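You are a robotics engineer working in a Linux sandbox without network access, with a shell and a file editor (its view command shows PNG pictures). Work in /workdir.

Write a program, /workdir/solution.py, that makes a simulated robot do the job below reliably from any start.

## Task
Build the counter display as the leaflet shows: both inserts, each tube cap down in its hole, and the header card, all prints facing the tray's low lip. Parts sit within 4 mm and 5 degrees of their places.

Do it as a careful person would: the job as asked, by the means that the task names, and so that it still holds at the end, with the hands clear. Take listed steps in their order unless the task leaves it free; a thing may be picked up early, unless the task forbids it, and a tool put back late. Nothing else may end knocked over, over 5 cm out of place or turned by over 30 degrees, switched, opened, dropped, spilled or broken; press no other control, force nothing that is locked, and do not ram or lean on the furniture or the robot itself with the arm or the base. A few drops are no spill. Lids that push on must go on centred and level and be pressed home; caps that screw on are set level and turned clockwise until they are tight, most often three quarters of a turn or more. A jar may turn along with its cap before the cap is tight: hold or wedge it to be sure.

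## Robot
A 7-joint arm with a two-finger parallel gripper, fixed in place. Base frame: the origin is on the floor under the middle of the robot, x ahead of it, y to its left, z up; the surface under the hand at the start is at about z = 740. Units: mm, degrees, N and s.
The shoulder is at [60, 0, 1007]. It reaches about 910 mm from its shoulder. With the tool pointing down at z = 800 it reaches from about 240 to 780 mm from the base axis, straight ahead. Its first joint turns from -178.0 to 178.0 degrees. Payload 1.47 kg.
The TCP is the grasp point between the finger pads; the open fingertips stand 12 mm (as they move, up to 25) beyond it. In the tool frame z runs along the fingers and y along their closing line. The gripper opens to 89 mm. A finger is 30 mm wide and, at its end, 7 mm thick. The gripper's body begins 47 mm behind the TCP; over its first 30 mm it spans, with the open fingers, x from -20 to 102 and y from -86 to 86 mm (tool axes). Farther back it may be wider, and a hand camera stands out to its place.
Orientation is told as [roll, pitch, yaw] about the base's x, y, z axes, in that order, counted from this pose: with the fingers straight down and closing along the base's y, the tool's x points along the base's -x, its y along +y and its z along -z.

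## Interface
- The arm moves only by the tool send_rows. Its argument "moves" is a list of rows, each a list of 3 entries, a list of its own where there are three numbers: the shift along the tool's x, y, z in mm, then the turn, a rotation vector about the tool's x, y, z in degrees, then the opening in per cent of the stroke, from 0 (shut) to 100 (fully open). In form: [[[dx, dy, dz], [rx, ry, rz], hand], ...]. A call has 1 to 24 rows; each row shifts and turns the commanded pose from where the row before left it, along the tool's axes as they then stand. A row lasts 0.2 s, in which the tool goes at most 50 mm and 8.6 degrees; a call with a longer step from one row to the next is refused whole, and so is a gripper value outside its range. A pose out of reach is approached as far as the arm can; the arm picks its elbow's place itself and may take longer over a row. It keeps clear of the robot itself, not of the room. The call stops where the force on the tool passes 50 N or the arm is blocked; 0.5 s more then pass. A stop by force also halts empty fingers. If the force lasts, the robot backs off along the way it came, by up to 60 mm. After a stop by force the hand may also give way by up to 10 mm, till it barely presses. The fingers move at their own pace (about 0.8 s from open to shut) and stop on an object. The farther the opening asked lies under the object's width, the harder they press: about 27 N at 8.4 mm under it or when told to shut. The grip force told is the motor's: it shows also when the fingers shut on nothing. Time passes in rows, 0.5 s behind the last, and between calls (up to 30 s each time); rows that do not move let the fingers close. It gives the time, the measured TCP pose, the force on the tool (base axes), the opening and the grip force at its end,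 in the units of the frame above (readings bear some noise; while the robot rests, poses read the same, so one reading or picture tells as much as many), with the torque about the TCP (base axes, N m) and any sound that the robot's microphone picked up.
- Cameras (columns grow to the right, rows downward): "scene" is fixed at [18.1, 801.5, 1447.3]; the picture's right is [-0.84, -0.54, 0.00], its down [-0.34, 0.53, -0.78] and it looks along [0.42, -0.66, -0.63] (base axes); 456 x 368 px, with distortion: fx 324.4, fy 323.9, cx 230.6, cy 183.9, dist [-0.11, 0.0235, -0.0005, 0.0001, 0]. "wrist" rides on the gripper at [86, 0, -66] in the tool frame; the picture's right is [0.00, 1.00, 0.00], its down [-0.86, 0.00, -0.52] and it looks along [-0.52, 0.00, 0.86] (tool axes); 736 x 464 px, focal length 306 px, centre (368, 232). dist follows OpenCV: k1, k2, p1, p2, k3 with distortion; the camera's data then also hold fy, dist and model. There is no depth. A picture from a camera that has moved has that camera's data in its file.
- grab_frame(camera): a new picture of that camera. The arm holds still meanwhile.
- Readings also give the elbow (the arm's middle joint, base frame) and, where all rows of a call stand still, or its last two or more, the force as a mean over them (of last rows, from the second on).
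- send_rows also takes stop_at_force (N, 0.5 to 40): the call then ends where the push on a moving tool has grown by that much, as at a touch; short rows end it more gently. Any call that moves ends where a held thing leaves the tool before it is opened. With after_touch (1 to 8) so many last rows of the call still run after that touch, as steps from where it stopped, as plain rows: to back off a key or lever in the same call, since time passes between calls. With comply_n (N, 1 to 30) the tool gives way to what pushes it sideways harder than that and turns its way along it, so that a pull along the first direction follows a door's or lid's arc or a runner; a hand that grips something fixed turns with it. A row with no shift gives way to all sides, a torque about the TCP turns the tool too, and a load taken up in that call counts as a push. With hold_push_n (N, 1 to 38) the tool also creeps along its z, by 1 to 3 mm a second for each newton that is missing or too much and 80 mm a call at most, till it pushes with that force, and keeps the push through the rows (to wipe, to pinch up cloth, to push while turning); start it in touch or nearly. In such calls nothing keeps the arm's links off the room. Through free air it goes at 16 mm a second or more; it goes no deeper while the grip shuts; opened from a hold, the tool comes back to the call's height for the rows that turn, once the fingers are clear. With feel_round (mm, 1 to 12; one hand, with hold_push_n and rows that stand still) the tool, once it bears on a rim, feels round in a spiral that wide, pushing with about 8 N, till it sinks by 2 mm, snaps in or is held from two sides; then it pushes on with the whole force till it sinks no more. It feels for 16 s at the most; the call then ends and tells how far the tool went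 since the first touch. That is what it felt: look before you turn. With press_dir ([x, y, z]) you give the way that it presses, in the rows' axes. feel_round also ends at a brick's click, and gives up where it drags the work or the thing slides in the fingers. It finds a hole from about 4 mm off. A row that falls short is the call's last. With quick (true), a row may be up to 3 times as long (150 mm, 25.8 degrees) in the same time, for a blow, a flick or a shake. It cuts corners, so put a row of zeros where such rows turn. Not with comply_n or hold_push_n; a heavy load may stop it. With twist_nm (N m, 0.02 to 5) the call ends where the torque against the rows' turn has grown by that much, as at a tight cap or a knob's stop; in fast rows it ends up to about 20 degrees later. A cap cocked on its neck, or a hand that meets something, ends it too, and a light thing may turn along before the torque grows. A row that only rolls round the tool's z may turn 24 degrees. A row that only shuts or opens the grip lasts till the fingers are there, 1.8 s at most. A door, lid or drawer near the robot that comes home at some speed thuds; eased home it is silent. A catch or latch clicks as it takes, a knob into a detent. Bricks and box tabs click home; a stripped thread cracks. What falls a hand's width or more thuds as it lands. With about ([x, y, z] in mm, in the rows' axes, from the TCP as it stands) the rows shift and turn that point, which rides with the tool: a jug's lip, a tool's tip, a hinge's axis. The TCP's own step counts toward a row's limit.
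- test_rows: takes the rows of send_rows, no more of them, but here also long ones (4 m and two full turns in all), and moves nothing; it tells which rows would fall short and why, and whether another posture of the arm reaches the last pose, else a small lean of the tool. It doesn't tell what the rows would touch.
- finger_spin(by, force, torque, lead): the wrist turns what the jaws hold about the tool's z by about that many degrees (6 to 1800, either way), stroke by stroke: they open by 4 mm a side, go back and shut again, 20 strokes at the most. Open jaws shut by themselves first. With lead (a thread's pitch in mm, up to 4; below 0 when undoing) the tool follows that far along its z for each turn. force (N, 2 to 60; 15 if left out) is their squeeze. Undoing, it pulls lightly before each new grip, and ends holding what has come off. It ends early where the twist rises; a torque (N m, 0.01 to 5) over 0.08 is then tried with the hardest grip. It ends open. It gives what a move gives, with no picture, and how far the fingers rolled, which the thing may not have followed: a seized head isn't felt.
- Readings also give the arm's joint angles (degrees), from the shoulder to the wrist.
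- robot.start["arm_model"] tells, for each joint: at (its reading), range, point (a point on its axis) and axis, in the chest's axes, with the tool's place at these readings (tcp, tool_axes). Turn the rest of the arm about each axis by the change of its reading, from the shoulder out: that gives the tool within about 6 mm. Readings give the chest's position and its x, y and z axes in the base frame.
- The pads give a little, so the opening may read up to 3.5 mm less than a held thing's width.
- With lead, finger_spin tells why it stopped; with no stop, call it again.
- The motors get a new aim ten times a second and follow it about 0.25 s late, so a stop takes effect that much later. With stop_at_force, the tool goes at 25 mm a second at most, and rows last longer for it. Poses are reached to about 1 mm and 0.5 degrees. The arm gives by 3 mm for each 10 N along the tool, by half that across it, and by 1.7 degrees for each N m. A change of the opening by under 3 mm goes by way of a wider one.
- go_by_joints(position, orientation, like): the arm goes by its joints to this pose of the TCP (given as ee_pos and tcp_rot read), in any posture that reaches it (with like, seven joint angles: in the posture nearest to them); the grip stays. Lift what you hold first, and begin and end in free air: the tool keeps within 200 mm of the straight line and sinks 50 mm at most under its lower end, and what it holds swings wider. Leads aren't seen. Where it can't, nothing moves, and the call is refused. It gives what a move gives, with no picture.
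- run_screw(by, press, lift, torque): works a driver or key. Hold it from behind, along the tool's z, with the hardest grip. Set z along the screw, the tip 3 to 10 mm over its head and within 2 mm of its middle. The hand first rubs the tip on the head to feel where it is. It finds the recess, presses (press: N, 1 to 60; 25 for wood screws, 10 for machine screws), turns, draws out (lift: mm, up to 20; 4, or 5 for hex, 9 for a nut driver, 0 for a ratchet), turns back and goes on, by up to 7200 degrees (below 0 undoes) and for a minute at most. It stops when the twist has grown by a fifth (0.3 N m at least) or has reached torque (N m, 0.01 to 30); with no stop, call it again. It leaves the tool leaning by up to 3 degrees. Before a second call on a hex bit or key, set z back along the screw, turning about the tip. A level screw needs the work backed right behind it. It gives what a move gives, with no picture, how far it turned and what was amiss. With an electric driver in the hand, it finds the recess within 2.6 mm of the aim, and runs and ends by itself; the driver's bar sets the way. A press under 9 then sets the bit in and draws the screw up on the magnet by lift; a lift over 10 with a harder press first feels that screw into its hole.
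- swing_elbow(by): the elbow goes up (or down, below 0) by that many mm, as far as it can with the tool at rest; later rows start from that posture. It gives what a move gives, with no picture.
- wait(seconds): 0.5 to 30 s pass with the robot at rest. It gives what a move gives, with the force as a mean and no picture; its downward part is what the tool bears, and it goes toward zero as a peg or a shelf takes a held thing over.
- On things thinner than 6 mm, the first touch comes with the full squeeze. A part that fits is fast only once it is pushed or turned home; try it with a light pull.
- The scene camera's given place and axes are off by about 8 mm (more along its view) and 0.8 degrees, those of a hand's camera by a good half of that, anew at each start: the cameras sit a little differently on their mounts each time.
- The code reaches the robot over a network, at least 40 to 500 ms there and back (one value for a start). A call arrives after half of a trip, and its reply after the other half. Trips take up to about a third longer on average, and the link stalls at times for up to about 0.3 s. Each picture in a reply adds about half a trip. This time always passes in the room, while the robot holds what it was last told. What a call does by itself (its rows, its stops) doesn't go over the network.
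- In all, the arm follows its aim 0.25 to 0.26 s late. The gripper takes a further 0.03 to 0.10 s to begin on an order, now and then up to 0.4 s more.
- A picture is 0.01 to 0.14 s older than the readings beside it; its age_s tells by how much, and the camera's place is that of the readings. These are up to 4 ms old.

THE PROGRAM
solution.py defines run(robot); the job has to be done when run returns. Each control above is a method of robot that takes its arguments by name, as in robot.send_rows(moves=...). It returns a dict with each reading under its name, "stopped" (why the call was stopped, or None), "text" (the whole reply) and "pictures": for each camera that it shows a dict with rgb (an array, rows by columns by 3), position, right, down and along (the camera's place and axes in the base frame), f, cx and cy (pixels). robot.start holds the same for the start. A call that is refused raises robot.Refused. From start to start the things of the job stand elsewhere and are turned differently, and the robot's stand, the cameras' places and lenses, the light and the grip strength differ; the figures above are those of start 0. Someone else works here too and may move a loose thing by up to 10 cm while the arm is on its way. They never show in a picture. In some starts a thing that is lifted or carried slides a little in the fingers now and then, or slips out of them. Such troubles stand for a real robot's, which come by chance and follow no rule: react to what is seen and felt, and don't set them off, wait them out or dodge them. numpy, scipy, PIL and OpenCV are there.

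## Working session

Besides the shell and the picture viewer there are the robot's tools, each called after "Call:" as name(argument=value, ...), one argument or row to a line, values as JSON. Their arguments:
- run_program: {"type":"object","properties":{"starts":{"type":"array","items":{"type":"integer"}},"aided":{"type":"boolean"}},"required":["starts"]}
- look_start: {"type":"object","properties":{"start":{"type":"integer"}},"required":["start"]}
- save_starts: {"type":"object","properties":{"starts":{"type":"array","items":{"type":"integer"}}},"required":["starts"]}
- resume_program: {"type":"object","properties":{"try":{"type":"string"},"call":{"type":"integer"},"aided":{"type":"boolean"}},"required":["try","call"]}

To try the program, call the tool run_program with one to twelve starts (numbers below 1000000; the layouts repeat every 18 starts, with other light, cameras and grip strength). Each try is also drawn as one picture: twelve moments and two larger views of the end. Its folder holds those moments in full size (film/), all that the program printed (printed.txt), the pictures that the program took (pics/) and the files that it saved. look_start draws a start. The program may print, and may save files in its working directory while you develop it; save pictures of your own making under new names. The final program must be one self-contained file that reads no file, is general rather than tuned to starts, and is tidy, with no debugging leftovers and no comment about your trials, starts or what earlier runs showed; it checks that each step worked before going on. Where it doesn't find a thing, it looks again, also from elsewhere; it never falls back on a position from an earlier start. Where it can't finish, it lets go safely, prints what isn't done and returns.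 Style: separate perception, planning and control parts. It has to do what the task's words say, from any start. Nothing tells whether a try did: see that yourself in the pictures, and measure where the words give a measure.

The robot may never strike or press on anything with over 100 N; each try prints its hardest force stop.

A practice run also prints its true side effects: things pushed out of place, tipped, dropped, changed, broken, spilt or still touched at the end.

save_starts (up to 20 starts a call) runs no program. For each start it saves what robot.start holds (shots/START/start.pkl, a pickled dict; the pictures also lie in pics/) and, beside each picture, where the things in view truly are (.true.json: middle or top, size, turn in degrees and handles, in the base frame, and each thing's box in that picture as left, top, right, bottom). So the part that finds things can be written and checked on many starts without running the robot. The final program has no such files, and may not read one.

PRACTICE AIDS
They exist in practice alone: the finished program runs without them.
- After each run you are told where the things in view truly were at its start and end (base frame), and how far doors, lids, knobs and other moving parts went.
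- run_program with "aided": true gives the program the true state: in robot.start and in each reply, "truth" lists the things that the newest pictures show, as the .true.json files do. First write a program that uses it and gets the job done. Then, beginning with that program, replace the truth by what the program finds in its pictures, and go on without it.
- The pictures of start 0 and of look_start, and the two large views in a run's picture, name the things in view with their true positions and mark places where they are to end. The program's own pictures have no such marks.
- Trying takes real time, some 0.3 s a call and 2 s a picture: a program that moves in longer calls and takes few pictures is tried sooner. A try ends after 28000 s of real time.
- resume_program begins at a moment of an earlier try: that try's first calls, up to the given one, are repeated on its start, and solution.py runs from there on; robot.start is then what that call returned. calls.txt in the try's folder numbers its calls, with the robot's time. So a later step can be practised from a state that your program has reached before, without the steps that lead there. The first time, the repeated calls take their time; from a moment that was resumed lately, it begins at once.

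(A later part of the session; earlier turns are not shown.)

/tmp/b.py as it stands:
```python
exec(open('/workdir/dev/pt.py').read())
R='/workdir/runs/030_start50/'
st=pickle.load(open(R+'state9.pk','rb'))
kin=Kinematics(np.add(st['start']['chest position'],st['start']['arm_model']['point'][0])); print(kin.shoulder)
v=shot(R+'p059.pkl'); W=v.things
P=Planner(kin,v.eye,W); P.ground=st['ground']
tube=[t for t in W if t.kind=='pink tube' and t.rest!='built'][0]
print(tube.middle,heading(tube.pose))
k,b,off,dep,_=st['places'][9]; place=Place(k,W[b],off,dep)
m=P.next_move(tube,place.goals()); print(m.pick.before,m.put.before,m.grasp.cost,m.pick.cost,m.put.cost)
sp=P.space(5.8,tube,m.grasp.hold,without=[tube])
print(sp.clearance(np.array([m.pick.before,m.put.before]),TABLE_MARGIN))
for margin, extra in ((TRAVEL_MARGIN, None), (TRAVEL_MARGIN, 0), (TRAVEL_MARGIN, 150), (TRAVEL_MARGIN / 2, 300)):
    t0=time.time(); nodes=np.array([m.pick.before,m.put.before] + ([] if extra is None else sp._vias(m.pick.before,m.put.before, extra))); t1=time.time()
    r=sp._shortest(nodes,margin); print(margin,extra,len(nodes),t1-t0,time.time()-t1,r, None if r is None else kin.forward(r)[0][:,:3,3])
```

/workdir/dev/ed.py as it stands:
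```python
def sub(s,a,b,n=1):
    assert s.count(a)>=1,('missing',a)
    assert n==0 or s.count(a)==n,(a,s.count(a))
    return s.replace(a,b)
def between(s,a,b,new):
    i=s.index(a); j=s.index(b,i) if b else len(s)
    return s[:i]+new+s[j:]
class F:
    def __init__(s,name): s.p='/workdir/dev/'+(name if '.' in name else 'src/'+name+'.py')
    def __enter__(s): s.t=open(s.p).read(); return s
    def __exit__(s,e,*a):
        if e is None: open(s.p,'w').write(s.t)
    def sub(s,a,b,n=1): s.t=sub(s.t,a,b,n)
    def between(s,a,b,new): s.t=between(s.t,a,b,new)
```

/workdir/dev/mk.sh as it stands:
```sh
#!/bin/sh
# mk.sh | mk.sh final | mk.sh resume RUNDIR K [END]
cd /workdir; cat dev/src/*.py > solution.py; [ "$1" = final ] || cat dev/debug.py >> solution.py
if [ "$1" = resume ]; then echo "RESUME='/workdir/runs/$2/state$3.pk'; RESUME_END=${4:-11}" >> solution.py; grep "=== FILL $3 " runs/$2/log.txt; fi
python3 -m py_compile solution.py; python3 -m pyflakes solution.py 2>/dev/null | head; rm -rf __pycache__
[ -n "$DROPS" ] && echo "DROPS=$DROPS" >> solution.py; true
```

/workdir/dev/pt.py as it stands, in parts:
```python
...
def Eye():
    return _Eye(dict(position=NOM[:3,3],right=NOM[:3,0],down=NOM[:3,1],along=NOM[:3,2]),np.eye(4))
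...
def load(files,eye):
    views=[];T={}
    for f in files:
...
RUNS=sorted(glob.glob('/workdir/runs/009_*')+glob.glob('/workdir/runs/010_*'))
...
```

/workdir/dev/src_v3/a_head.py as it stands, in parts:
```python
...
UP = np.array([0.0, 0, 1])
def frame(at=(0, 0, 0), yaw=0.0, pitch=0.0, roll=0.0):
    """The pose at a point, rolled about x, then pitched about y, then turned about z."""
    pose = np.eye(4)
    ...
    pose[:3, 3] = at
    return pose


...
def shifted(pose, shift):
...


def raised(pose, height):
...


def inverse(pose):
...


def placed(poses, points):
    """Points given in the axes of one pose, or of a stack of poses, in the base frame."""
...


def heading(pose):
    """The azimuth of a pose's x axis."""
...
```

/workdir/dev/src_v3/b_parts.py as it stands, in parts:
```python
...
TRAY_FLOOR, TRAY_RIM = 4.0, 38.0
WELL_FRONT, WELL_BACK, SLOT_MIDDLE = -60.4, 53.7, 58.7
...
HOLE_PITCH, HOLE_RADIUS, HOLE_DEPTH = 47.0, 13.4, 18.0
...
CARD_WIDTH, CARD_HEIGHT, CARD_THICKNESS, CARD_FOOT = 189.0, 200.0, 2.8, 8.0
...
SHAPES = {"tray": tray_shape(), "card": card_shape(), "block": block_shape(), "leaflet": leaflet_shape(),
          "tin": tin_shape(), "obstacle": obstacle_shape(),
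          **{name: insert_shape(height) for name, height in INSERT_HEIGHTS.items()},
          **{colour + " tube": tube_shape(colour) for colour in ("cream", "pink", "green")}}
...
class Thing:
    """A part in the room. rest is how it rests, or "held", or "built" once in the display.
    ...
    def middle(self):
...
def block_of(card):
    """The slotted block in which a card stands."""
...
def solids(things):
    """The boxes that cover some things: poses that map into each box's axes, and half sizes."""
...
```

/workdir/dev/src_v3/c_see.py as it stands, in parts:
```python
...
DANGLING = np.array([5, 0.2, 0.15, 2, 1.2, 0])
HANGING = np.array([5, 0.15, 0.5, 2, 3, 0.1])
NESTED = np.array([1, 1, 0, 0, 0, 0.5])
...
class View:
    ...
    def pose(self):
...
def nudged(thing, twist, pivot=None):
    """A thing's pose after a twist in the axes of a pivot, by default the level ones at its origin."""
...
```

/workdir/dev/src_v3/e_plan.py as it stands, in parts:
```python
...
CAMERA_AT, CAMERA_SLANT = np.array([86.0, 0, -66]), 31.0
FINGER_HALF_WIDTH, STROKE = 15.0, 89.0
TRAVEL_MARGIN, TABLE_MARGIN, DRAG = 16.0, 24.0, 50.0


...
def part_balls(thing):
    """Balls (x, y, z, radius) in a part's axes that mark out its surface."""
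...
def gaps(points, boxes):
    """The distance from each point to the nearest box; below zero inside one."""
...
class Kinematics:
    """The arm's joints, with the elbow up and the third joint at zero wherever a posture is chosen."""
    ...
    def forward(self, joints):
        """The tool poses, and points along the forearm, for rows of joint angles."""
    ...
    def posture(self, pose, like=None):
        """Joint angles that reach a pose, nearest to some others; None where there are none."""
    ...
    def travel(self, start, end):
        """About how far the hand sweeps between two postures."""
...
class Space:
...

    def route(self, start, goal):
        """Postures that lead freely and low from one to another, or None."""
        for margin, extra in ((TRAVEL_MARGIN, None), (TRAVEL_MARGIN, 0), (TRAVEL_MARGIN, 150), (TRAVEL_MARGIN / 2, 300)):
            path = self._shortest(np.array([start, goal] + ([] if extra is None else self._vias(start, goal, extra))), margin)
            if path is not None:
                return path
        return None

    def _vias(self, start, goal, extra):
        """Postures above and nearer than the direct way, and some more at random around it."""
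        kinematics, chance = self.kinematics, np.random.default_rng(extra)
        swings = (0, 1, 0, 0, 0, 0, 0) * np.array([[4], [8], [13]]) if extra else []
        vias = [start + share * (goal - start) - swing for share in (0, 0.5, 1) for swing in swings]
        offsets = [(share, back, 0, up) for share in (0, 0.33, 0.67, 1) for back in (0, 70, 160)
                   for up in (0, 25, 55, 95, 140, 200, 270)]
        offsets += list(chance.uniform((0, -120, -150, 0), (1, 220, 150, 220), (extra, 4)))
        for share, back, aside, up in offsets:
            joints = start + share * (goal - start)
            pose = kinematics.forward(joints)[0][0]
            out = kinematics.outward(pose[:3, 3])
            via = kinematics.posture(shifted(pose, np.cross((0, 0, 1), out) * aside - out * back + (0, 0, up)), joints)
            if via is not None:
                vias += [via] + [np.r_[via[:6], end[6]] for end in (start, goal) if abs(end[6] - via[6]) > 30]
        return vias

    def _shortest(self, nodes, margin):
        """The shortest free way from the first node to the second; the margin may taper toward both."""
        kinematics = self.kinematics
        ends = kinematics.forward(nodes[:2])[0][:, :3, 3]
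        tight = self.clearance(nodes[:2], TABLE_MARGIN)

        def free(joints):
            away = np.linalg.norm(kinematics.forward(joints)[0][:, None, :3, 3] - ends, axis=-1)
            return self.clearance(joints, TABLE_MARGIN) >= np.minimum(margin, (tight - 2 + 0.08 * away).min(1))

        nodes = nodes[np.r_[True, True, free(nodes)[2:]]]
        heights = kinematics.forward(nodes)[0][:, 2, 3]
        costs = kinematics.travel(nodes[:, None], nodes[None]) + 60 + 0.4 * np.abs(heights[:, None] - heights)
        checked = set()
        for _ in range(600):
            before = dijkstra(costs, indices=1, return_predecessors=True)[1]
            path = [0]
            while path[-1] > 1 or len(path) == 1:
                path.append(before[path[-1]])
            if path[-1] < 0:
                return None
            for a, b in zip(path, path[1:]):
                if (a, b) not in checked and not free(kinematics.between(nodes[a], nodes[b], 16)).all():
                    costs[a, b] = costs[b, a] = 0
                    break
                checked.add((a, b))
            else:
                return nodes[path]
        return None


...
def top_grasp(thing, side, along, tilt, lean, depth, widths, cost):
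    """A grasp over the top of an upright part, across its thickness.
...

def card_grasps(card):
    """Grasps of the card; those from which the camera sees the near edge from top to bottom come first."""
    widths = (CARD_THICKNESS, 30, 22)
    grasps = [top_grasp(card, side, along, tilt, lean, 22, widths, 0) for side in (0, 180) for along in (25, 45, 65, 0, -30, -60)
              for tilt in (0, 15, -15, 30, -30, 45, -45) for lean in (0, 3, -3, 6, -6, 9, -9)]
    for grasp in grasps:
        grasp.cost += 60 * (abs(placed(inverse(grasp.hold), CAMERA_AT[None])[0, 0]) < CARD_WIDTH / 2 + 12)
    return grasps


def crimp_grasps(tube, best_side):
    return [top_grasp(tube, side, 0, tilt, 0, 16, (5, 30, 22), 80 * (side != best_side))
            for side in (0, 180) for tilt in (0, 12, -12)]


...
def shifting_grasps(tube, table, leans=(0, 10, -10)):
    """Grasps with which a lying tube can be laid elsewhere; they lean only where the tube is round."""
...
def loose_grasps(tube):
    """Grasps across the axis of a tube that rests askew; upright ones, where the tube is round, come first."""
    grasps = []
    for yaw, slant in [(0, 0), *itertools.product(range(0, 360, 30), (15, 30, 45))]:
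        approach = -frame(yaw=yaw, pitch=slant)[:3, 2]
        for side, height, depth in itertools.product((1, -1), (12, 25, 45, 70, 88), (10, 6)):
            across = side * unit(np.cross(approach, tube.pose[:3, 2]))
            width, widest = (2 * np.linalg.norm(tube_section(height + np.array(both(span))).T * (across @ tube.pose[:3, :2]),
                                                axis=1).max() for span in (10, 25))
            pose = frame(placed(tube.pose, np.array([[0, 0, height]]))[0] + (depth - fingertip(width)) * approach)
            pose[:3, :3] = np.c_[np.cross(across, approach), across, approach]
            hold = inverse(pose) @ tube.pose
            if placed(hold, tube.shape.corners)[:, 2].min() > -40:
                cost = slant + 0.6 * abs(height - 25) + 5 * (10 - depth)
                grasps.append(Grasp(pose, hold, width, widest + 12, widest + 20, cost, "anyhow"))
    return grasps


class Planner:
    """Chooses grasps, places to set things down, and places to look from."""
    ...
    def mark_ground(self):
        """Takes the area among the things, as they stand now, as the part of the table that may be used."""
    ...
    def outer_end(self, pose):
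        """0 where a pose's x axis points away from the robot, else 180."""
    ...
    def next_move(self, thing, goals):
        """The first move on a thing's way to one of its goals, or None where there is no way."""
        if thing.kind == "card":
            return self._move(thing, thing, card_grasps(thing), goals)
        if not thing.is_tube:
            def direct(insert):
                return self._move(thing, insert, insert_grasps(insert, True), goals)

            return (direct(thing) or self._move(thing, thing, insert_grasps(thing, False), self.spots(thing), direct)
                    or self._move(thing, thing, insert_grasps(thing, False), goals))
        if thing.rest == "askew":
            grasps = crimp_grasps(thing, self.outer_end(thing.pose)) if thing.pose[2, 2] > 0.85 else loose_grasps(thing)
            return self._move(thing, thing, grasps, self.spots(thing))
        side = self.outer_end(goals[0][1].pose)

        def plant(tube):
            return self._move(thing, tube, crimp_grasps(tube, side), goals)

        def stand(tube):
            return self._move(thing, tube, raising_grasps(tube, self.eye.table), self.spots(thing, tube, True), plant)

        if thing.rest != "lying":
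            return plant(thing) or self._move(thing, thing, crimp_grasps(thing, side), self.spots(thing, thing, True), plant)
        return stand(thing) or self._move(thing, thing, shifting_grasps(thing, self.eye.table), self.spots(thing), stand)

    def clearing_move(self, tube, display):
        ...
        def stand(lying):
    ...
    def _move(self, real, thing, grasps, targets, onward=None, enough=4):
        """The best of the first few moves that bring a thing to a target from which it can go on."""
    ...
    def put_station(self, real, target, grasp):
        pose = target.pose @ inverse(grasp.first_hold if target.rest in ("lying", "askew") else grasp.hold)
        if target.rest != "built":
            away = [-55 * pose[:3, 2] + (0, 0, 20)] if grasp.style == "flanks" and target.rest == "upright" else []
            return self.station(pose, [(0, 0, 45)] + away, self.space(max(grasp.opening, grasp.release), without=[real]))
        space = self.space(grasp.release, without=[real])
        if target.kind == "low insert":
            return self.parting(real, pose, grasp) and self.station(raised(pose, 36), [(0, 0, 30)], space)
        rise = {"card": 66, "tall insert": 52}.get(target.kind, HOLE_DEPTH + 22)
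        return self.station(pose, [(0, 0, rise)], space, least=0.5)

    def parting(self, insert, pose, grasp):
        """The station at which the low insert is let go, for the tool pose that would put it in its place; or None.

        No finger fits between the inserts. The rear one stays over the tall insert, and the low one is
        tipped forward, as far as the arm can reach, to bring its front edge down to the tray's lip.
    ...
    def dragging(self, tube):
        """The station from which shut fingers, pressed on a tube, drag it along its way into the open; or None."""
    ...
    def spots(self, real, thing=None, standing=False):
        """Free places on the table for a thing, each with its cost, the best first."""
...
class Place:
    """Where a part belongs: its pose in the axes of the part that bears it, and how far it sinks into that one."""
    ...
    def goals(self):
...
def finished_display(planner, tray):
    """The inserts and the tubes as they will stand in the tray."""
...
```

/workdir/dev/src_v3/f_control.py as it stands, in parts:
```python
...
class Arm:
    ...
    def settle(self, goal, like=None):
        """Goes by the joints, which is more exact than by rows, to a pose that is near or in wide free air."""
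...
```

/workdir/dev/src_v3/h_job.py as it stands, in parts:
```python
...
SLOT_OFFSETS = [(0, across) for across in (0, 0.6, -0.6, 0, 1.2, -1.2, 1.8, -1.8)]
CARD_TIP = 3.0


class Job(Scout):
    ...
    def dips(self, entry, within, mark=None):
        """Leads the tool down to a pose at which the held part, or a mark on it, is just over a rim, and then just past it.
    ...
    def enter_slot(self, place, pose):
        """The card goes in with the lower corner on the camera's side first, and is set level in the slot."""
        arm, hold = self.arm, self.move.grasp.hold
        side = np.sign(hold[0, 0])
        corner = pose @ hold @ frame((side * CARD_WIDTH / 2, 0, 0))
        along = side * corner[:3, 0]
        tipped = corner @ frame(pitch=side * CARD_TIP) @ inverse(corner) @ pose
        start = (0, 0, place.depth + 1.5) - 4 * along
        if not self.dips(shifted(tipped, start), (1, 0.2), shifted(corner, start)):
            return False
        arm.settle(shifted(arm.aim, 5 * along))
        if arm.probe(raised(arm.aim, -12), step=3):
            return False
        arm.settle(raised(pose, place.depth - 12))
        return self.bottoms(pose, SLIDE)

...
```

```bash
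cd /workdir && cp -r dev/src dev/src_v4 && python3 - <<'E'
exec(open('/workdir/dev/ed.py').read())
with F('e_plan') as f:
    f.between('    def route(self, start, goal):','    def _vias(','''    def route(self, start, goal):
        """Postures that lead freely and low from one to another, or None.

        Short legs are seldom blocked, so a way of short legs is sought first, and then its corners are cut.
        """
        ends = np.array([start, goal])
        path = self._shortest(ends, TRAVEL_MARGIN)
        for margin, extra in ((TRAVEL_MARGIN, 0), (TRAVEL_MARGIN, 150), (TRAVEL_MARGIN / 2, 300)) if path is None else ():
            path = self._shortest(np.array([*ends, *self._vias(start, goal, extra)]), margin, power=2)
            if path is not None:
                return self._shortest(np.r_[ends, path[1:-1]], margin)
        return path

''')
    f.sub('def _shortest(self, nodes, margin):','def _shortest(self, nodes, margin, power=1):')
    f.sub('''        costs = kinematics.travel(nodes[:, None], nodes[None]) + 60 + 0.4 * np.abs(heights[:, None] - heights)
''','''        costs = (kinematics.travel(nodes[:, None], nodes[None]) + 60 + 0.4 * np.abs(heights[:, None] - heights)) ** power
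''')
    f.sub('''            for a, b in zip(path, path[1:]):
                if (a, b) not in checked and not free(kinematics.between(nodes[a], nodes[b], 16)).all():
                    costs[a, b] = costs[b, a] = 0
                    break
                checked.add((a, b))
            else:
                return nodes[path]
''','''            legs = list(zip(path, path[1:]))
            blocked = [(a, b) for a, b in legs if (a, b) not in checked and not free(kinematics.between(nodes[a], nodes[b], 16)).all()]
            if not blocked:
                return nodes[path]
            checked.update(legs)
            for a, b in blocked:
                costs[a, b] = costs[b, a] = 0
''')
E
cat > /tmp/b2.py <<'E'
exec(open('/tmp/b.py').read().split('for margin')[0])
t0=time.time(); r=sp.route(m.pick.before,m.put.before); print(time.time()-t0,r,None if r is None else kin.forward(r)[0][:,:3,3])
E
python3 /tmp/b2.py; (time python3 dev/t3.py 0 9 > /tmp/t3a.txt) 2>&1 | grep real & python3 dev/t3.py 9 18 > /tmp/t3b.txt; wait; cat /tmp/t3a.txt /tmp/t3b.txt | cut -c1-330
```

```text
[  60.     0.  1007.1]
[ 535.94 -181.65  790.48] -51.02826175869845
[ -20.89   11.99    0.    114.6    -0.     53.41 -149.86] [22.51 42.41  0.   65.91  0.   71.67 25.09] 0.0 9.861439769560292 23.854282598010112
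[20.5  10.96]
0.6781275272369385 [[ -20.89   11.99    0.    114.6    -0.     53.41 -149.86]
 [  -6.57    4.46    0.    106.24   -0.     69.3   -92.13]
 [   8.19   14.68    0.     92.38   -0.     72.93  -32.64]
 [  22.51   43.99    0.     47.69   -0.     88.32   25.09]
 [  22.51   42.41    0.     65.91    0.     71.67   25.09]] [[ 535.95 -181.65  894.08]
 [ 555.65  -57.06  999.8 ]
 [ 605.6    78.53 1004.02]
 [ 671.45  253.43 1002.08]
 [ 671.44  253.43  907.08]]
real	2m36.750s
1 t 8 tray [490.  58.] -180 CLEAR pink l>l c0/0/90 tilt0 | tall u>b c0/0/18 tilt0 n2 | low  u>u c72/0/96 tilt12 n2 | low  u>b c0/0/24 tilt0 n2 | TIP16 j4=127 | card u>b c64/38/28 tilt10 cam111 n2
2 t 14 tray [635.  80.] 100 tall u>u c66/9/114 tilt20 n3 | tall u>b c0/0/6 tilt0 n3 | low  u>b c0/0/6 tilt0 n4 | TIP16 j4=53 | crea l>l c0/0/90 tilt0 n2 | gree l>l c0/14/86 tilt0 n2 | card u>b c10/0/16 tilt1 cam111 n4
3 t 11 tray [624. 217.] -79 tall u>u c132/10/96 tilt17 n3 | tall u>b c0/0/9 tilt0 n3 | low  u>b c16/28/22 tilt0 n3 | TIP16 j4=118 | crea l>l c0/26/136 tilt0 n2 | card u>b c28/0/13 tilt4 cam111 n2
4 t 17 tray [551. 209.] 101 tall u>b c0/0/15 tilt0 n3 | low  u>b c0/0/9 tilt0 n4 | TIP16 j4=77 | crea l>l c0/0/115 tilt0 n2 | gree l>l c0/0/75 tilt0 n2 T5 | card u>b c10/0/16 tilt2 cam111 n4
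6 t 35 tray [557. 145.] -112 tall u>b c0/0/13 tilt0 n3 | low  u>b c0/0/9 tilt0 n2 | TIP16 j4=133 | pink l>l c0/0/122 tilt0 n4 T5 | crea l>l c47/0/107 tilt15 n5 T10 | crea l>l c0/0/64 tilt0 n2 T8 | gree l>l c0/9/142 tilt0 n2 | card u>b c10/0/15 tilt2 cam111 n3
7 t 6 tray [527.  83.] 164 tall u>b c0/0/16 tilt0 n2 | low  u>b c16/2/23 tilt0 n2 | TIP16 j4=102 | card u>b c10/0/20 tilt1 cam111 n2
8 t 23 tray [661.  85.] 88 tall u>u c64/10/198 tilt34 n4 | tall u>b c0/0/13 tilt0 n4 | low  u>b c0/0/7 tilt0 n4 | TIP12 j4=49 | crea l>l c0/0/159 tilt0 n2 T5 | pink l>l c17/0/87 tilt0 n3 | gree l>l c0/0/85 tilt0 n2 | gree l>l c0/0/44 tilt0 n2 | card u>b c10/0/20 tilt1 cam111 n5
9 t 27 tray [517. 210.] 21 tall u>u c30/0/84 tilt20 n3 | tall u>b c0/0/12 tilt0 n3 | low  u>u c30/0/93 tilt20 n2 | low  u>b c0/0/17 tilt0 n3 | TIP16 j4=117 | crea l>l c0/0/151 tilt0 n2 T14 | gree l>l c0/0/64 tilt0 n2 | card u>b c10/0/13 tilt1 cam111 n4
10 t 16 tray [614. 149.] 176 tall u>u c76/22/140 tilt34 n4 | tall u>b c0/0/11 tilt0 n3 | low  u>u c30/0/88 tilt20 n2 | low  u>b c0/0/13 tilt0 n2 | TIP16 j4=86 | crea l>l c0/0/119 tilt0 n2 | gree l>l c0/0/67 tilt0 n2 T4 | pink l>l c0/0/86 tilt0 n2 | card u>b c28/0/13 tilt4 cam111 n2
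STAT cardb 9 outside [ 27.  50.  56. 106. 137. 147.] height [ 85. 172. 201.] len 362 over 156
STAT sertb 18 outside [24. 28. 73. 74. 79. 79.] height [78. 81. 94.] len 263 over 124
STAT sertu 8 outside [24. 28. 51. 74. 74. 89.] height [ 60. 155. 315.] len 335 over 70
STAT tubeb 72 outside [ 9.  9. 31. 49. 51. 52.] height [ 89. 194. 203.] len 323 over 163
STAT tubel 18 outside [-6. -2.  0.  0.  0.  4.] height [ 70. 123. 237.] len 161 over 0
STAT tubeu 72 outside [-54. -20.  -8.  -6.  -5.  -5.] height [ 70.  80. 195.] len 182 over 5
0 t 9 tray [527. 144.] 89 tall u>b c0/0/15 tilt0 n3 | low  u>b c0/0/9 tilt0 n4 | TIP16 j4=93 | card u>b c10/0/20 tilt2 cam111 n4
5 t 25 tray [498. 143.] -27 tall u>b c0/0/24 tilt0 n2 | low  u>b c0/0/14 tilt0 n4 | TIP16 j4=142 | crea l>l c0/0/99 tilt0 n5 | pink l>l c0/0/105 tilt0 n3 T6 | gree l>l c0/0/105 tilt0 n2 | gree l>l c0/0/88 tilt0 n2 T5 | card u>b c10/0/12 tilt2 cam111 n4
11 t 27 tray [699.  80.] 91 tall u>b c0/0/13 tilt0 n3 | low  u>b c0/0/10 tilt0 n4 | TIP4 j4=52 | crea l>l c0/13/153 tilt0 n3 T7 | crea l>l c0/0/125 tilt0 n2 | pink l>l c0/0/74 tilt0 n2 | pink l>l c0/0/105 tilt0 n3 T5 | gree l>l c0/0/100 tilt0 n3 | gree l>l c0/5/66 tilt0 n2 | card u>b c10/0/15 tilt1 cam111 n4
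12 t 11 tray [603.  44.] -163 tall u>b c0/0/19 tilt0 n2 | low  u>b c0/0/10 tilt0 n2 | TIP16 j4=111 | pink l>l c0/0/73 tilt0 n2 T5 | card u>b c32/0/16 tilt15 cam131 n3
13 t 25 tray [624. 132.] 4 tall u>u c112/8/138 tilt35 n3 | tall u>b c0/5/7 tilt0 n3 | low  u>b c16/0/17 tilt0 n3 | TIP16 j4=89 | crea l>l c0/0/155 tilt0 n2 | pink l>l c0/0/99 tilt0 n5 T7 | gree l>l c0/0/49 tilt0 n2 | gree l>l c77/15/73 tilt45 n2 | gree l>l c0/0/77 tilt0 n2 T5 | card u>b c10/0/12 tilt1 cam111 n4
14 t 24 tray [600. 227.] 177 tall u>u c30/0/121 tilt20 n3 | tall u>b c0/0/11 tilt0 n3 | low  u>b c0/0/10 tilt0 n2 | TIP16 j4=78 | pink l>l c0/0/80 tilt0 n2 T7 | crea l>l c45/28/160 tilt45 n2 T6 | gree l>l c0/0/85 tilt0 n2 | card u>b c10/0/10 tilt1 cam111 n2
15 t 10 tray [560.   5.] -5 tall u>b c16/19/23 tilt0 n2 | low  u>b c0/0/17 tilt0 n3 | TIP16 j4=118 | pink l>l c0/0/67 tilt0 n2 | card u>b c45/0/37 tilt30 cam119 n4
16 t 22 tray [679. -23.] 3 tall u>b c0/0/13 tilt0 n2 | low  u>b c8/0/12 tilt0 n3 | TIP8 j4=75 | pink l>l c0/0/85 tilt0 n2 T10 | gree l>l c0/0/51 tilt0 n2 | card u>b c10/0/8 tilt1 cam111 n4
17 t 7 tray [531.  37.] -9 tall u>b c16/0/22 tilt0 n2 | low  u>b c0/0/22 tilt0 n3 | TIP16 j4=128 | card u>b c32/0/31 tilt15 cam131 n4
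STAT cardb 9 outside [ 47.  53.  64.  72.  75. 115.] height [165. 210. 210.] len 438 over 206
STAT sertb 18 outside [26. 74. 74. 78. 79. 82.] height [75. 87. 91.] len 302 over 117
STAT sertu 2 outside [26. 75.] height [63. 64. 65.] len 398 over 93
STAT tubeb 72 outside [38. 52. 53. 54. 58. 59.] height [ 97. 198. 217.] len 337 over 159
STAT tubel 22 outside [-12.   0.   0.   0.   0.   0.] height [ 70. 106. 227.] len 156 over 0
STAT tubeu 72 outside [-46.  -8.  -5.  -4.  -2.  -1.] height [ 70.  83. 239.] len 180 over 5
```

```bash
cd /workdir && python3 - <<'E'
exec(open('/workdir/dev/ed.py').read())
with F('c_see') as f:
    f.sub('HANGING = np.array([5, 0.15, 0.5, 2, 3, 0.1])','HANGING = np.array([5, 0.15, 0.5, 2, 1, 0.1])')
with F('e_plan') as f:
    f.sub('TRAVEL_MARGIN, TABLE_MARGIN, DRAG = 16.0, 24.0, 50.0','TRAVEL_MARGIN, TABLE_MARGIN, DRAG = 16.0, 24.0, 50.0\nCARD_TIP = 3.0')
    f.between('def card_grasps(card):','def crimp_grasps','''def leading_corner(hold):
    """The held card's lower corner on the camera's side, in the tool's axes; its x points out of the card's end."""
    return hold @ frame(yaw=180 * (hold[0, 0] < 0)) @ frame((CARD_WIDTH / 2, 0, 0))


def tipped(pose, hold, angle):
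    """A tool pose turned about the held card's leading corner, so that the other corner rises."""
    corner = leading_corner(hold)
    return pose @ corner @ frame(pitch=angle) @ inverse(corner)


def card_grasps(card):
    """Grasps of the card; those from which the camera sees the near edge from top to bottom come first."""
    widths = (CARD_THICKNESS, 30, 22)
    grasps = [top_grasp(card, side, along, tilt, lean, 22, widths, 0) for side in (0, 180) for along in (25, 45, 65, 0, -30, -60)
              for tilt in (0, 8, -8, 15, -15, 30, -30, 45, -45) for lean in (0, 3, -3, 6, -6, 9, -9)]
    for grasp in grasps:
        corner = leading_corner(grasp.hold)
        sight = corner[:3, 3] - CAMERA_AT
        grasp.cost += 60 * (sight @ corner[:3, 0] > -12 or sight[0] > 0.05 * sight[2])
    return grasps


''')
    f.sub('''    """Grasps across the axis of a tube that rests askew; upright ones, where the tube is round, come first."""
    grasps = []
    for yaw, slant in [(0, 0), *itertools.product(range(0, 360, 30), (15, 30, 45))]:
        approach = -frame(yaw=yaw, pitch=slant)[:3, 2]
        for side,''','''    """Grasps across the axis of a tube, however it rests; upright ones, where the tube is round, come first."""
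    grasps = []
    for yaw, slant in [(0, 0), *itertools.product(range(0, 360, 30), (15, 30, 45, 60))]:
        approach = -frame(yaw=yaw, pitch=slant)[:3, 2]
        if abs(approach @ tube.pose[:3, 2]) > 0.95:
            continue
        for side,''')
    f.sub('''            grasps = crimp_grasps(thing, self.outer_end(thing.pose)) if thing.pose[2, 2] > 0.85 else loose_grasps(thing)
            return self._move(thing, thing, grasps, self.spots(thing))
''','''            grasps = crimp_grasps(thing, self.outer_end(thing.pose)) if thing.pose[2, 2] > 0.85 else []
            return self._move(thing, thing, grasps, self.spots(thing)) or self._move(thing, thing, loose_grasps(thing), self.spots(thing))
''')
    f.sub('''        if thing.rest != "lying":
            return plant(thing) or self._move(thing, thing, crimp_grasps(thing, side), self.spots(thing, thing, True), plant)
        return stand(thing) or self._move(thing, thing, shifting_grasps(thing, self.eye.table), self.spots(thing), stand)
''','''        def shift(grasps):
            return self._move(thing, thing, grasps, self.spots(thing, standing=not lying), stand if lying else plant)

        lying = thing.rest == "lying"
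        if lying:
            return stand(thing) or shift(shifting_grasps(thing, self.eye.table))
        return plant(thing) or shift(crimp_grasps(thing, side)) or shift(loose_grasps(thing))
''')
    f.sub('''        rise = {"card": 66, "tall insert": 52}.get(target.kind, HOLE_DEPTH + 22)
        return self.station(pose, [(0, 0, rise)], space, least=0.5)
''','''        rise = {"card": 66, "tall insert": 52}.get(target.kind, HOLE_DEPTH + 22)
        station = self.station(pose, [(0, 0, rise)], space, least=0.5)
        if station is None or target.kind != "card":
            return station
        entry = self.station(raised(tipped(pose, grasp.hold, CARD_TIP + 1), TRAY_RIM - TRAY_FLOOR), [10 * UP], space)
        return entry and replace(station, cost=station.cost + entry.cost)
''')
    f.sub('''            away = [-55 * pose[:3, 2] + (0, 0, 20)] if grasp.style == "flanks" and target.rest == "upright" else []''','''            away = [-55 * pose[:3, 2] + (0, 0, 20)] if grasp.style != "top" and target.rest == "upright" else []''')
with F('h_job') as f:
    f.sub('CARD_TIP = 3.0\n','')
    f.between('        side = np.sign(hold[0, 0])','        arm.settle(shifted(arm.aim, 5 * along))','''        corner = pose @ leading_corner(hold)
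        along = corner[:3, 0]
        start = (0, 0, place.depth + 1.5) - 4 * along
        if not self.dips(shifted(tipped(pose, hold, CARD_TIP), start), (1, 0.2), shifted(corner, start)):
            return False
''')
E
cat > dev/t14.py <<'E'
# card moves on the layouts and on perturbed ones
exec(open('/workdir/dev/pt.py').read())
kin=Kinematics((60,0,1007)); rng=np.random.default_rng(0); bad=tot=blind=0
for run in RUNS:
    out=[]
    for rep in range(int(sys.argv[1])):
        eye=Eye(); W=[Thing(*w) for w in pickle.load(open(run+'/stock.pk','rb'))[1]]
        P=Planner(kin,eye,W); P.mark_ground(); one=lambda k:[t for t in W if t.kind==k][0]
        tray,card=one('tray'),one('card')
        if rep:
            tray.pose=shifted(tray.pose,np.r_[rng.uniform(-30,30,2),0])@frame(yaw=rng.uniform(-15,15))
            card.pose=nudged(card,np.r_[rng.uniform(-15,15,2),0,0,0,rng.uniform(-15,15)]); one('block').pose=block_of(card).pose
        W[:]=[t for t in W if not t.is_tube and 'insert' not in t.kind]+finished_display(P,tray)
        place=Place('card',tray,frame((0,SLOT_MIDDLE,4)),34); t0=time.time(); m=P.next_move(card,place.goals()); tot+=1
        if m is None: out.append('FAIL'); bad+=1; continue
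        g=m.grasp; c=leading_corner(g.hold); s=c[:3,3]-CAMERA_AT; b=s@c[:3,0]>-12 or s[0]>0.05*s[2]; blind+=b
        j=kin.posture(raised(tipped(m.put.pose,g.hold,3),42),m.put.before)
        out.append('c%d/%d/%d j%d,%d%s'%(g.cost,m.pick.cost,m.put.cost,m.pick.before[3],j[3],' BLIND'*int(b)))
    print(int(run.split('start')[1])%18,'card',card.middle[:2].round(),round(heading(card.pose)),'t%.0f'%(time.time()-t0),' | '.join(out),flush=True)
print(bad,blind,tot)
E
python3 dev/t14.py 5; sed -i 's/^for g in crimp.*//' /tmp/b.py
```

```text
1 card [ 785. -174.] -104 t0 c64/38/28 j30,111 | c159/38/20 j30,82 BLIND | c136/7/31 j46,131 BLIND | FAIL | FAIL
2 card [ 585. -258.] -95 t3 c10/0/16 j89,100 | c10/0/15 j87,94 | c10/0/16 j85,96 | c10/0/15 j88,96 | c10/0/16 j85,99
3 card [761.  -7.] -88 t1 c28/0/13 j51,54 | c30/0/7 j49,59 | c10/0/6 j50,63 | c10/15/7 j42,66 | c28/14/8 j42,61
4 card [629. -54.] -71 t3 c10/0/16 j96,109 | c10/0/15 j93,106 | c10/0/15 j94,105 | c10/0/16 j97,110 | c10/0/14 j89,95
6 card [ 472. -120.] -104 t3 c10/0/15 j125,97 | c10/0/16 j125,97 | c10/0/17 j124,94 | c10/0/13 j126,102 | c10/0/16 j125,89
7 card [ 728. -156.] -101 t2 c10/0/20 j54,107 | c10/0/19 j56,105 | c10/0/20 j54,105 | c10/0/21 j49,104 | c10/13/21 j43,99
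8 card [ 711. -149.] -72 t2 c10/0/20 j55,96 | c10/0/22 j56,99 | c10/0/22 j59,106 | c10/0/16 j59,86 | c10/0/19 j61,94
9 card [609. -58.] -101 t2 c10/0/13 j95,91 | c10/0/13 j98,84 | c10/0/13 j91,84 | c10/0/12 j95,85 | c10/0/14 j98,89
10 card [ 719. -164.] -105 t2 c28/0/13 j52,76 | c10/0/11 j54,71 | c28/9/13 j45,68 | c10/15/14 j42,68 | c10/1/17 j49,88
0 card [ 615. -169.] -115 t3 c10/0/20 j86,124 | c10/0/18 j81,118 | c10/0/20 j84,128 | c10/0/19 j87,122 | c10/0/20 j91,118
5 card [ 503. -108.] -98 t3 c10/0/12 j123,113 | c10/0/13 j121,116 | c10/0/13 j123,104 | c10/0/13 j120,105 | c10/0/12 j121,111
11 card [ 625. -200.] -89 t3 c10/0/15 j81,81 | c10/0/14 j83,87 | c10/0/14 j74,69 | c10/0/15 j78,79 | c10/0/15 j81,76
12 card [ 723. -267.] -79 t1 c40/3/11 j48,59 | c40/0/10 j52,57 | c30/9/14 j45,55 | c40/2/25 j48,50 | c22/12/13 j43,54
13 card [ 699. -126.] -117 t2 c10/0/12 j68,62 | c10/0/12 j63,57 | c10/0/13 j64,68 | c10/0/14 j71,54 | c10/0/22 j67,51
14 card [630. -56.] -99 t2 c10/0/10 j91,75 | c10/0/12 j96,72 | c10/0/11 j94,67 | c10/0/11 j91,68 | c10/0/9 j91,80
15 card [ 751. -206.] -100 t1 c64/3/18 j48,91 | c46/0/15 j53,85 | c64/0/17 j53,94 | c46/7/20 j46,96 | c64/8/17 j45,88
16 card [ 684. -226.] -63 t1 c30/0/8 j58,60 | c48/0/8 j60,56 | c30/0/19 j50,52 | c30/0/18 j61,51 | c10/13/10 j43,59
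17 card [ 723. -276.] -51 t2 c40/0/34 j77,137 | c82/0/27 j55,127 BLIND | c22/3/68 j48,123 | c72/2/24 j48,115 BLIND | c22/8/21 j57,120
2 4 90
```

```bash
cd /workdir && python3 - <<'E'
exec(open('/workdir/dev/ed.py').read())
with F('e_plan') as f:
    f.sub('''for lean in (0, 3, -3, 6, -6, 9, -9)]''','''for lean in range(-15, 16, 3)]''')
E
cat > dev/t15.py <<'E'
# is there a plan for a tube dropped anywhere?
exec(open('/workdir/dev/pt.py').read())
kin=Kinematics((60,0,1007)); rng=np.random.default_rng(int(sys.argv[1])); C=collections.Counter()
for run in RUNS[int(sys.argv[1])::2]:
    eye=Eye(); W=[Thing(*w) for w in pickle.load(open(run+'/stock.pk','rb'))[1]]
    P=Planner(kin,eye,W); P.mark_ground(); one=lambda k:[t for t in W if t.kind==k][0]
    tray,card=one('tray'),one('card'); D=finished_display(P,tray); last=D.pop()
    W[:]=[t for t in W if not t.is_tube and 'insert' not in t.kind]+D; goals=[(0,last)]; n=0
    while n<int(sys.argv[2]):
        c=(tray if n%2 else card).middle; rest='upright' if n%3==0 else 'lying'
        tube=Thing(last.kind,frame((*(c[:2]+rng.uniform(-150,150,2)),740),rng.uniform(-180,180))@SHAPES[last.kind].rests[rest].pose,rest)
        b=part_balls(tube); g=(gaps(placed(tube.pose,b[:,:3]),solids(W))-b[:,3]).min()
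        if g<0 or g>45 or np.linalg.norm(tube.middle[:2]-(60,0))>760: continue
        n+=1; W.append(tube); t0=time.time(); m=P.next_move(tube,goals)
        r='%s>%s %s'%(rest,m.target.rest,m.grasp.style) if m else rest+(' drag' if P.dragging(tube) else ' FAIL')
        C[r]+=1
        if 'FAIL' in r or time.time()-t0>15: print(int(run.split('start')[1])%18,r,tube.middle,'axis',tube.pose[:3,2],'gap %d'%g,'near','tray' if (n-1)%2 else 'card',placed(inverse((tray if (n-1)%2 else card).pose),tube.middle[None])[0],'t%.0f'%(time.time()-t0),flush=True)
        W.remove(tube)
print(C)
E
timeout 560 python3 dev/t15.py 0 9 > /tmp/t3a.txt & timeout 560 python3 dev/t15.py 1 9 > /tmp/t3b.txt; wait; cat /tmp/t3a.txt /tmp/t3b.txt
```

```text
3 upright FAIL [800.91 -85.44 790.  ] axis [0. 0. 1.] gap 6 near card [58.12 55.65 40.14] t1
3 lying FAIL [756.92 105.41 748.  ] axis [-0.74 -0.65 -0.14] gap 11 near tray [135.9  108.59   8.  ] t0
3 lying FAIL [ 762.15 -140.91  748.  ] axis [-0.11 -0.98 -0.14] gap 8 near card [119.84  26.52  -0.9 ] t0
6 lying>lying flanks [462.18 283.78 748.  ] axis [-0.94 -0.31 -0.14] gap 35 near tray [ -92.57 -140.62    8.  ] t31
6 lying FAIL [507.77  -9.92 748.  ] axis [ 0.39 -0.91 -0.14] gap 15 near card [-125.06   40.31   -1.44] t0
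8 upright FAIL [ 779.19 -214.68  790.  ] axis [0. 0. 1.] gap 4 near card [68.5  50.96 40.44] t1
8 upright FAIL [714.07 -33.21 790.  ] axis [0. 0. 1.] gap 4 near card [-119.38    7.72   41.83] t1
8 lying FAIL [ 736.04 -299.21  748.  ] axis [-0.96  0.23 -0.14] gap 33 near card [147.34  -3.11   0.04] t0
10 upright FAIL [ 797.07 -115.92  790.  ] axis [0. 0. 1.] gap 3 near card [-56.24  52.65  40.25] t1
5 lying>lying flanks [368.1 224.5 748. ] axis [-0.89 -0.43 -0.14] gap 14 near tray [-152.92   13.36    8.  ] t21
16 upright FAIL [ 644.78 -120.94  790.  ] axis [0. 0. 1.] gap 2 near tray [-39.98 -95.73  50.  ] t1
Counter({'lying>lying flanks': 31, 'lying>upright flanks': 18, 'upright>built top': 13, 'upright>upright anyhow': 8, 'upright FAIL': 5, 'lying FAIL': 4, 'upright>upright top': 1, 'lying drag': 1})
7 upright FAIL [ 775.2  -250.07  790.  ] axis [0. 0. 1.] gap 27 near card [96.37 55.7  40.31] t1
7 upright FAIL [ 795.58 -124.55  790.  ] axis [0. 0. 1.] gap 26 near card [-29.18  75.9   39.65] t1
7 lying>lying flanks [631.29 -29.4  748.  ] axis [-0.99  0.1  -0.14] gap 3 near tray [-131.36   79.21    8.  ] t21
11 lying FAIL [ 731.22 -291.14  748.  ] axis [-0.71  0.69 -0.14] gap 23 near card [ 83.78 107.13  -3.5 ] t0
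15 lying FAIL [ 790.38 -149.63  748.  ] axis [-0.45  0.88 -0.14] gap 1 near card [-65.9   50.78  -0.95] t0
17 lying>lying flanks [485.74 -87.95 748.  ] axis [-0.8   0.58 -0.14] gap 28 near tray [ -24.62 -130.96    8.  ] t33
Counter({'lying>lying flanks': 35, 'upright>built top': 21, 'lying>upright flanks': 15, 'lying drag': 2, 'upright FAIL': 2, 'lying FAIL': 2, 'upright>upright anyhow': 2, 'upright>upright top': 2})
```

```bash
cd /workdir && cat dev/slips.py; python3 dev/slips.py 20 | cut -c1-260; grep -l "take card" runs/*/log.txt | while read f; do echo $f $(grep -c "take card" $f) $(awk '/FILL 10/{p=1} p' $f | grep -E "left the tool|thud|has left" | wc -l); done
```

```text
import glob,re,sys,collections
tot=collections.Counter(); 
for d in sorted(glob.glob('/workdir/runs/0*')):
    if int(d.split('/')[-1][:3])<int(sys.argv[1]): continue
    try: L=open(d+'/log.txt').read().split('\n')
    except: continue
    cur=None; ev=[]; n=collections.Counter()
    for l in L:
        m=re.match(r'\s*(\d+)\s+(\d+) (.*)',l)
        if not m: continue
        t=int(m[2]); s=m[3].strip()
        if s.startswith('take '):
            k=s.split(); typ=('insert' if 'insert' in s else 'card' if 'card' in s else 'flank' if k[3]!='upright' else 'crimp'); cur=[typ,None,False]; n[typ]+=1
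        elif s.startswith('refit') and cur and cur[1] is None: cur[1]=t
        elif cur and not cur[2] and ('left the' in s): cur[2]=True; ev.append('%s@%d'%(cur[0],t-cur[1]-5)); n[cur[0]+' out']+=1
        elif s.startswith('hold') and cur:
            v=[float(x) for x in re.search(r'\[(.*?)\]',s)[1].split()]
            if max(map(abs,v[:3]))>3.5: ev.append('(%s slide %d)'%(cur[0],max(map(abs,v[:3]))))
    print(d.split('/')[-1],sum(v for k,v in n.items() if 'out' not in k),*ev)
    if any('@' in e for e in ev): tot+=n
print(tot)
020_start16 12 (insert slide 3) insert@140
021_start1 5 (insert slide 3) (insert slide 4) insert@86
021_start16 24 (insert slide 5) insert@3 (insert slide 4) (crimp slide 4)
022_start16 26 (flank slide 5) (flank slide 4) flank@10 (crimp slide 4) flank@4 card@4
023_start1 21 crimp@5 flank@4
023_start38 23
023_start39 21
023_start40 19 (insert slide 6) crimp@2 crimp@5 crimp@5
024_start1 26 (flank slide 5) crimp@4 (flank slide 22) crimp@5
024_start40 22 (flank slide 5) flank@10 crimp@4
025_start36 24 flank@9 crimp@5 crimp@4 crimp@5
025_start41 25 flank@5 flank@11 (flank slide 3) flank@9
025_start42 18 (flank slide 13)
025_start43 16 (insert slide 4) (flank slide 11) flank@5 flank@6 flank@4
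025_start44 33 (flank slide 5) crimp@1 flank@3 flank@2 flank@2 flank@4 flank@3 flank@3 (card slide 4)
026_start38 19 (crimp slide 3)
027_start38 17
028_start38 31 (crimp slide 3)
029_start38 26
030_start45 26 insert@7 crimp@4 crimp@3 (flank slide 41) crimp@5 (flank slide 4)
030_start46 24
030_start47 27
030_start48 21 (card slide 6) (card slide 3) (card slide 7) (card slide 9) (card slide 10)
030_start49 27
030_start50 21 (flank slide 5) (flank slide 4) crimp@48
Counter({'flank': 138, 'crimp': 105, 'insert': 49, 'flank out': 17, 'crimp out': 15, 'card': 8, 'insert out': 4, 'card out': 1})
runs/018_start0/log.txt 1 0
runs/019_start0/log.txt 1 0
runs/022_start16/log.txt 2 1
runs/023_start38/log.txt 1 0
runs/023_start39/log.txt 1 0
runs/024_start1/log.txt 1 0
runs/024_start40/log.txt 1 0
runs/025_start36/log.txt 1 0
runs/025_start41/log.txt 1 0
runs/025_start44/log.txt 1 0
runs/030_start45/log.txt 1 0
runs/030_start46/log.txt 1 0
runs/030_start47/log.txt 3 0
runs/030_start48/log.txt 2 0
runs/030_start49/log.txt 1 0
```

```bash
cd /workdir && dev/mk.sh
```

```text
(no output)
```

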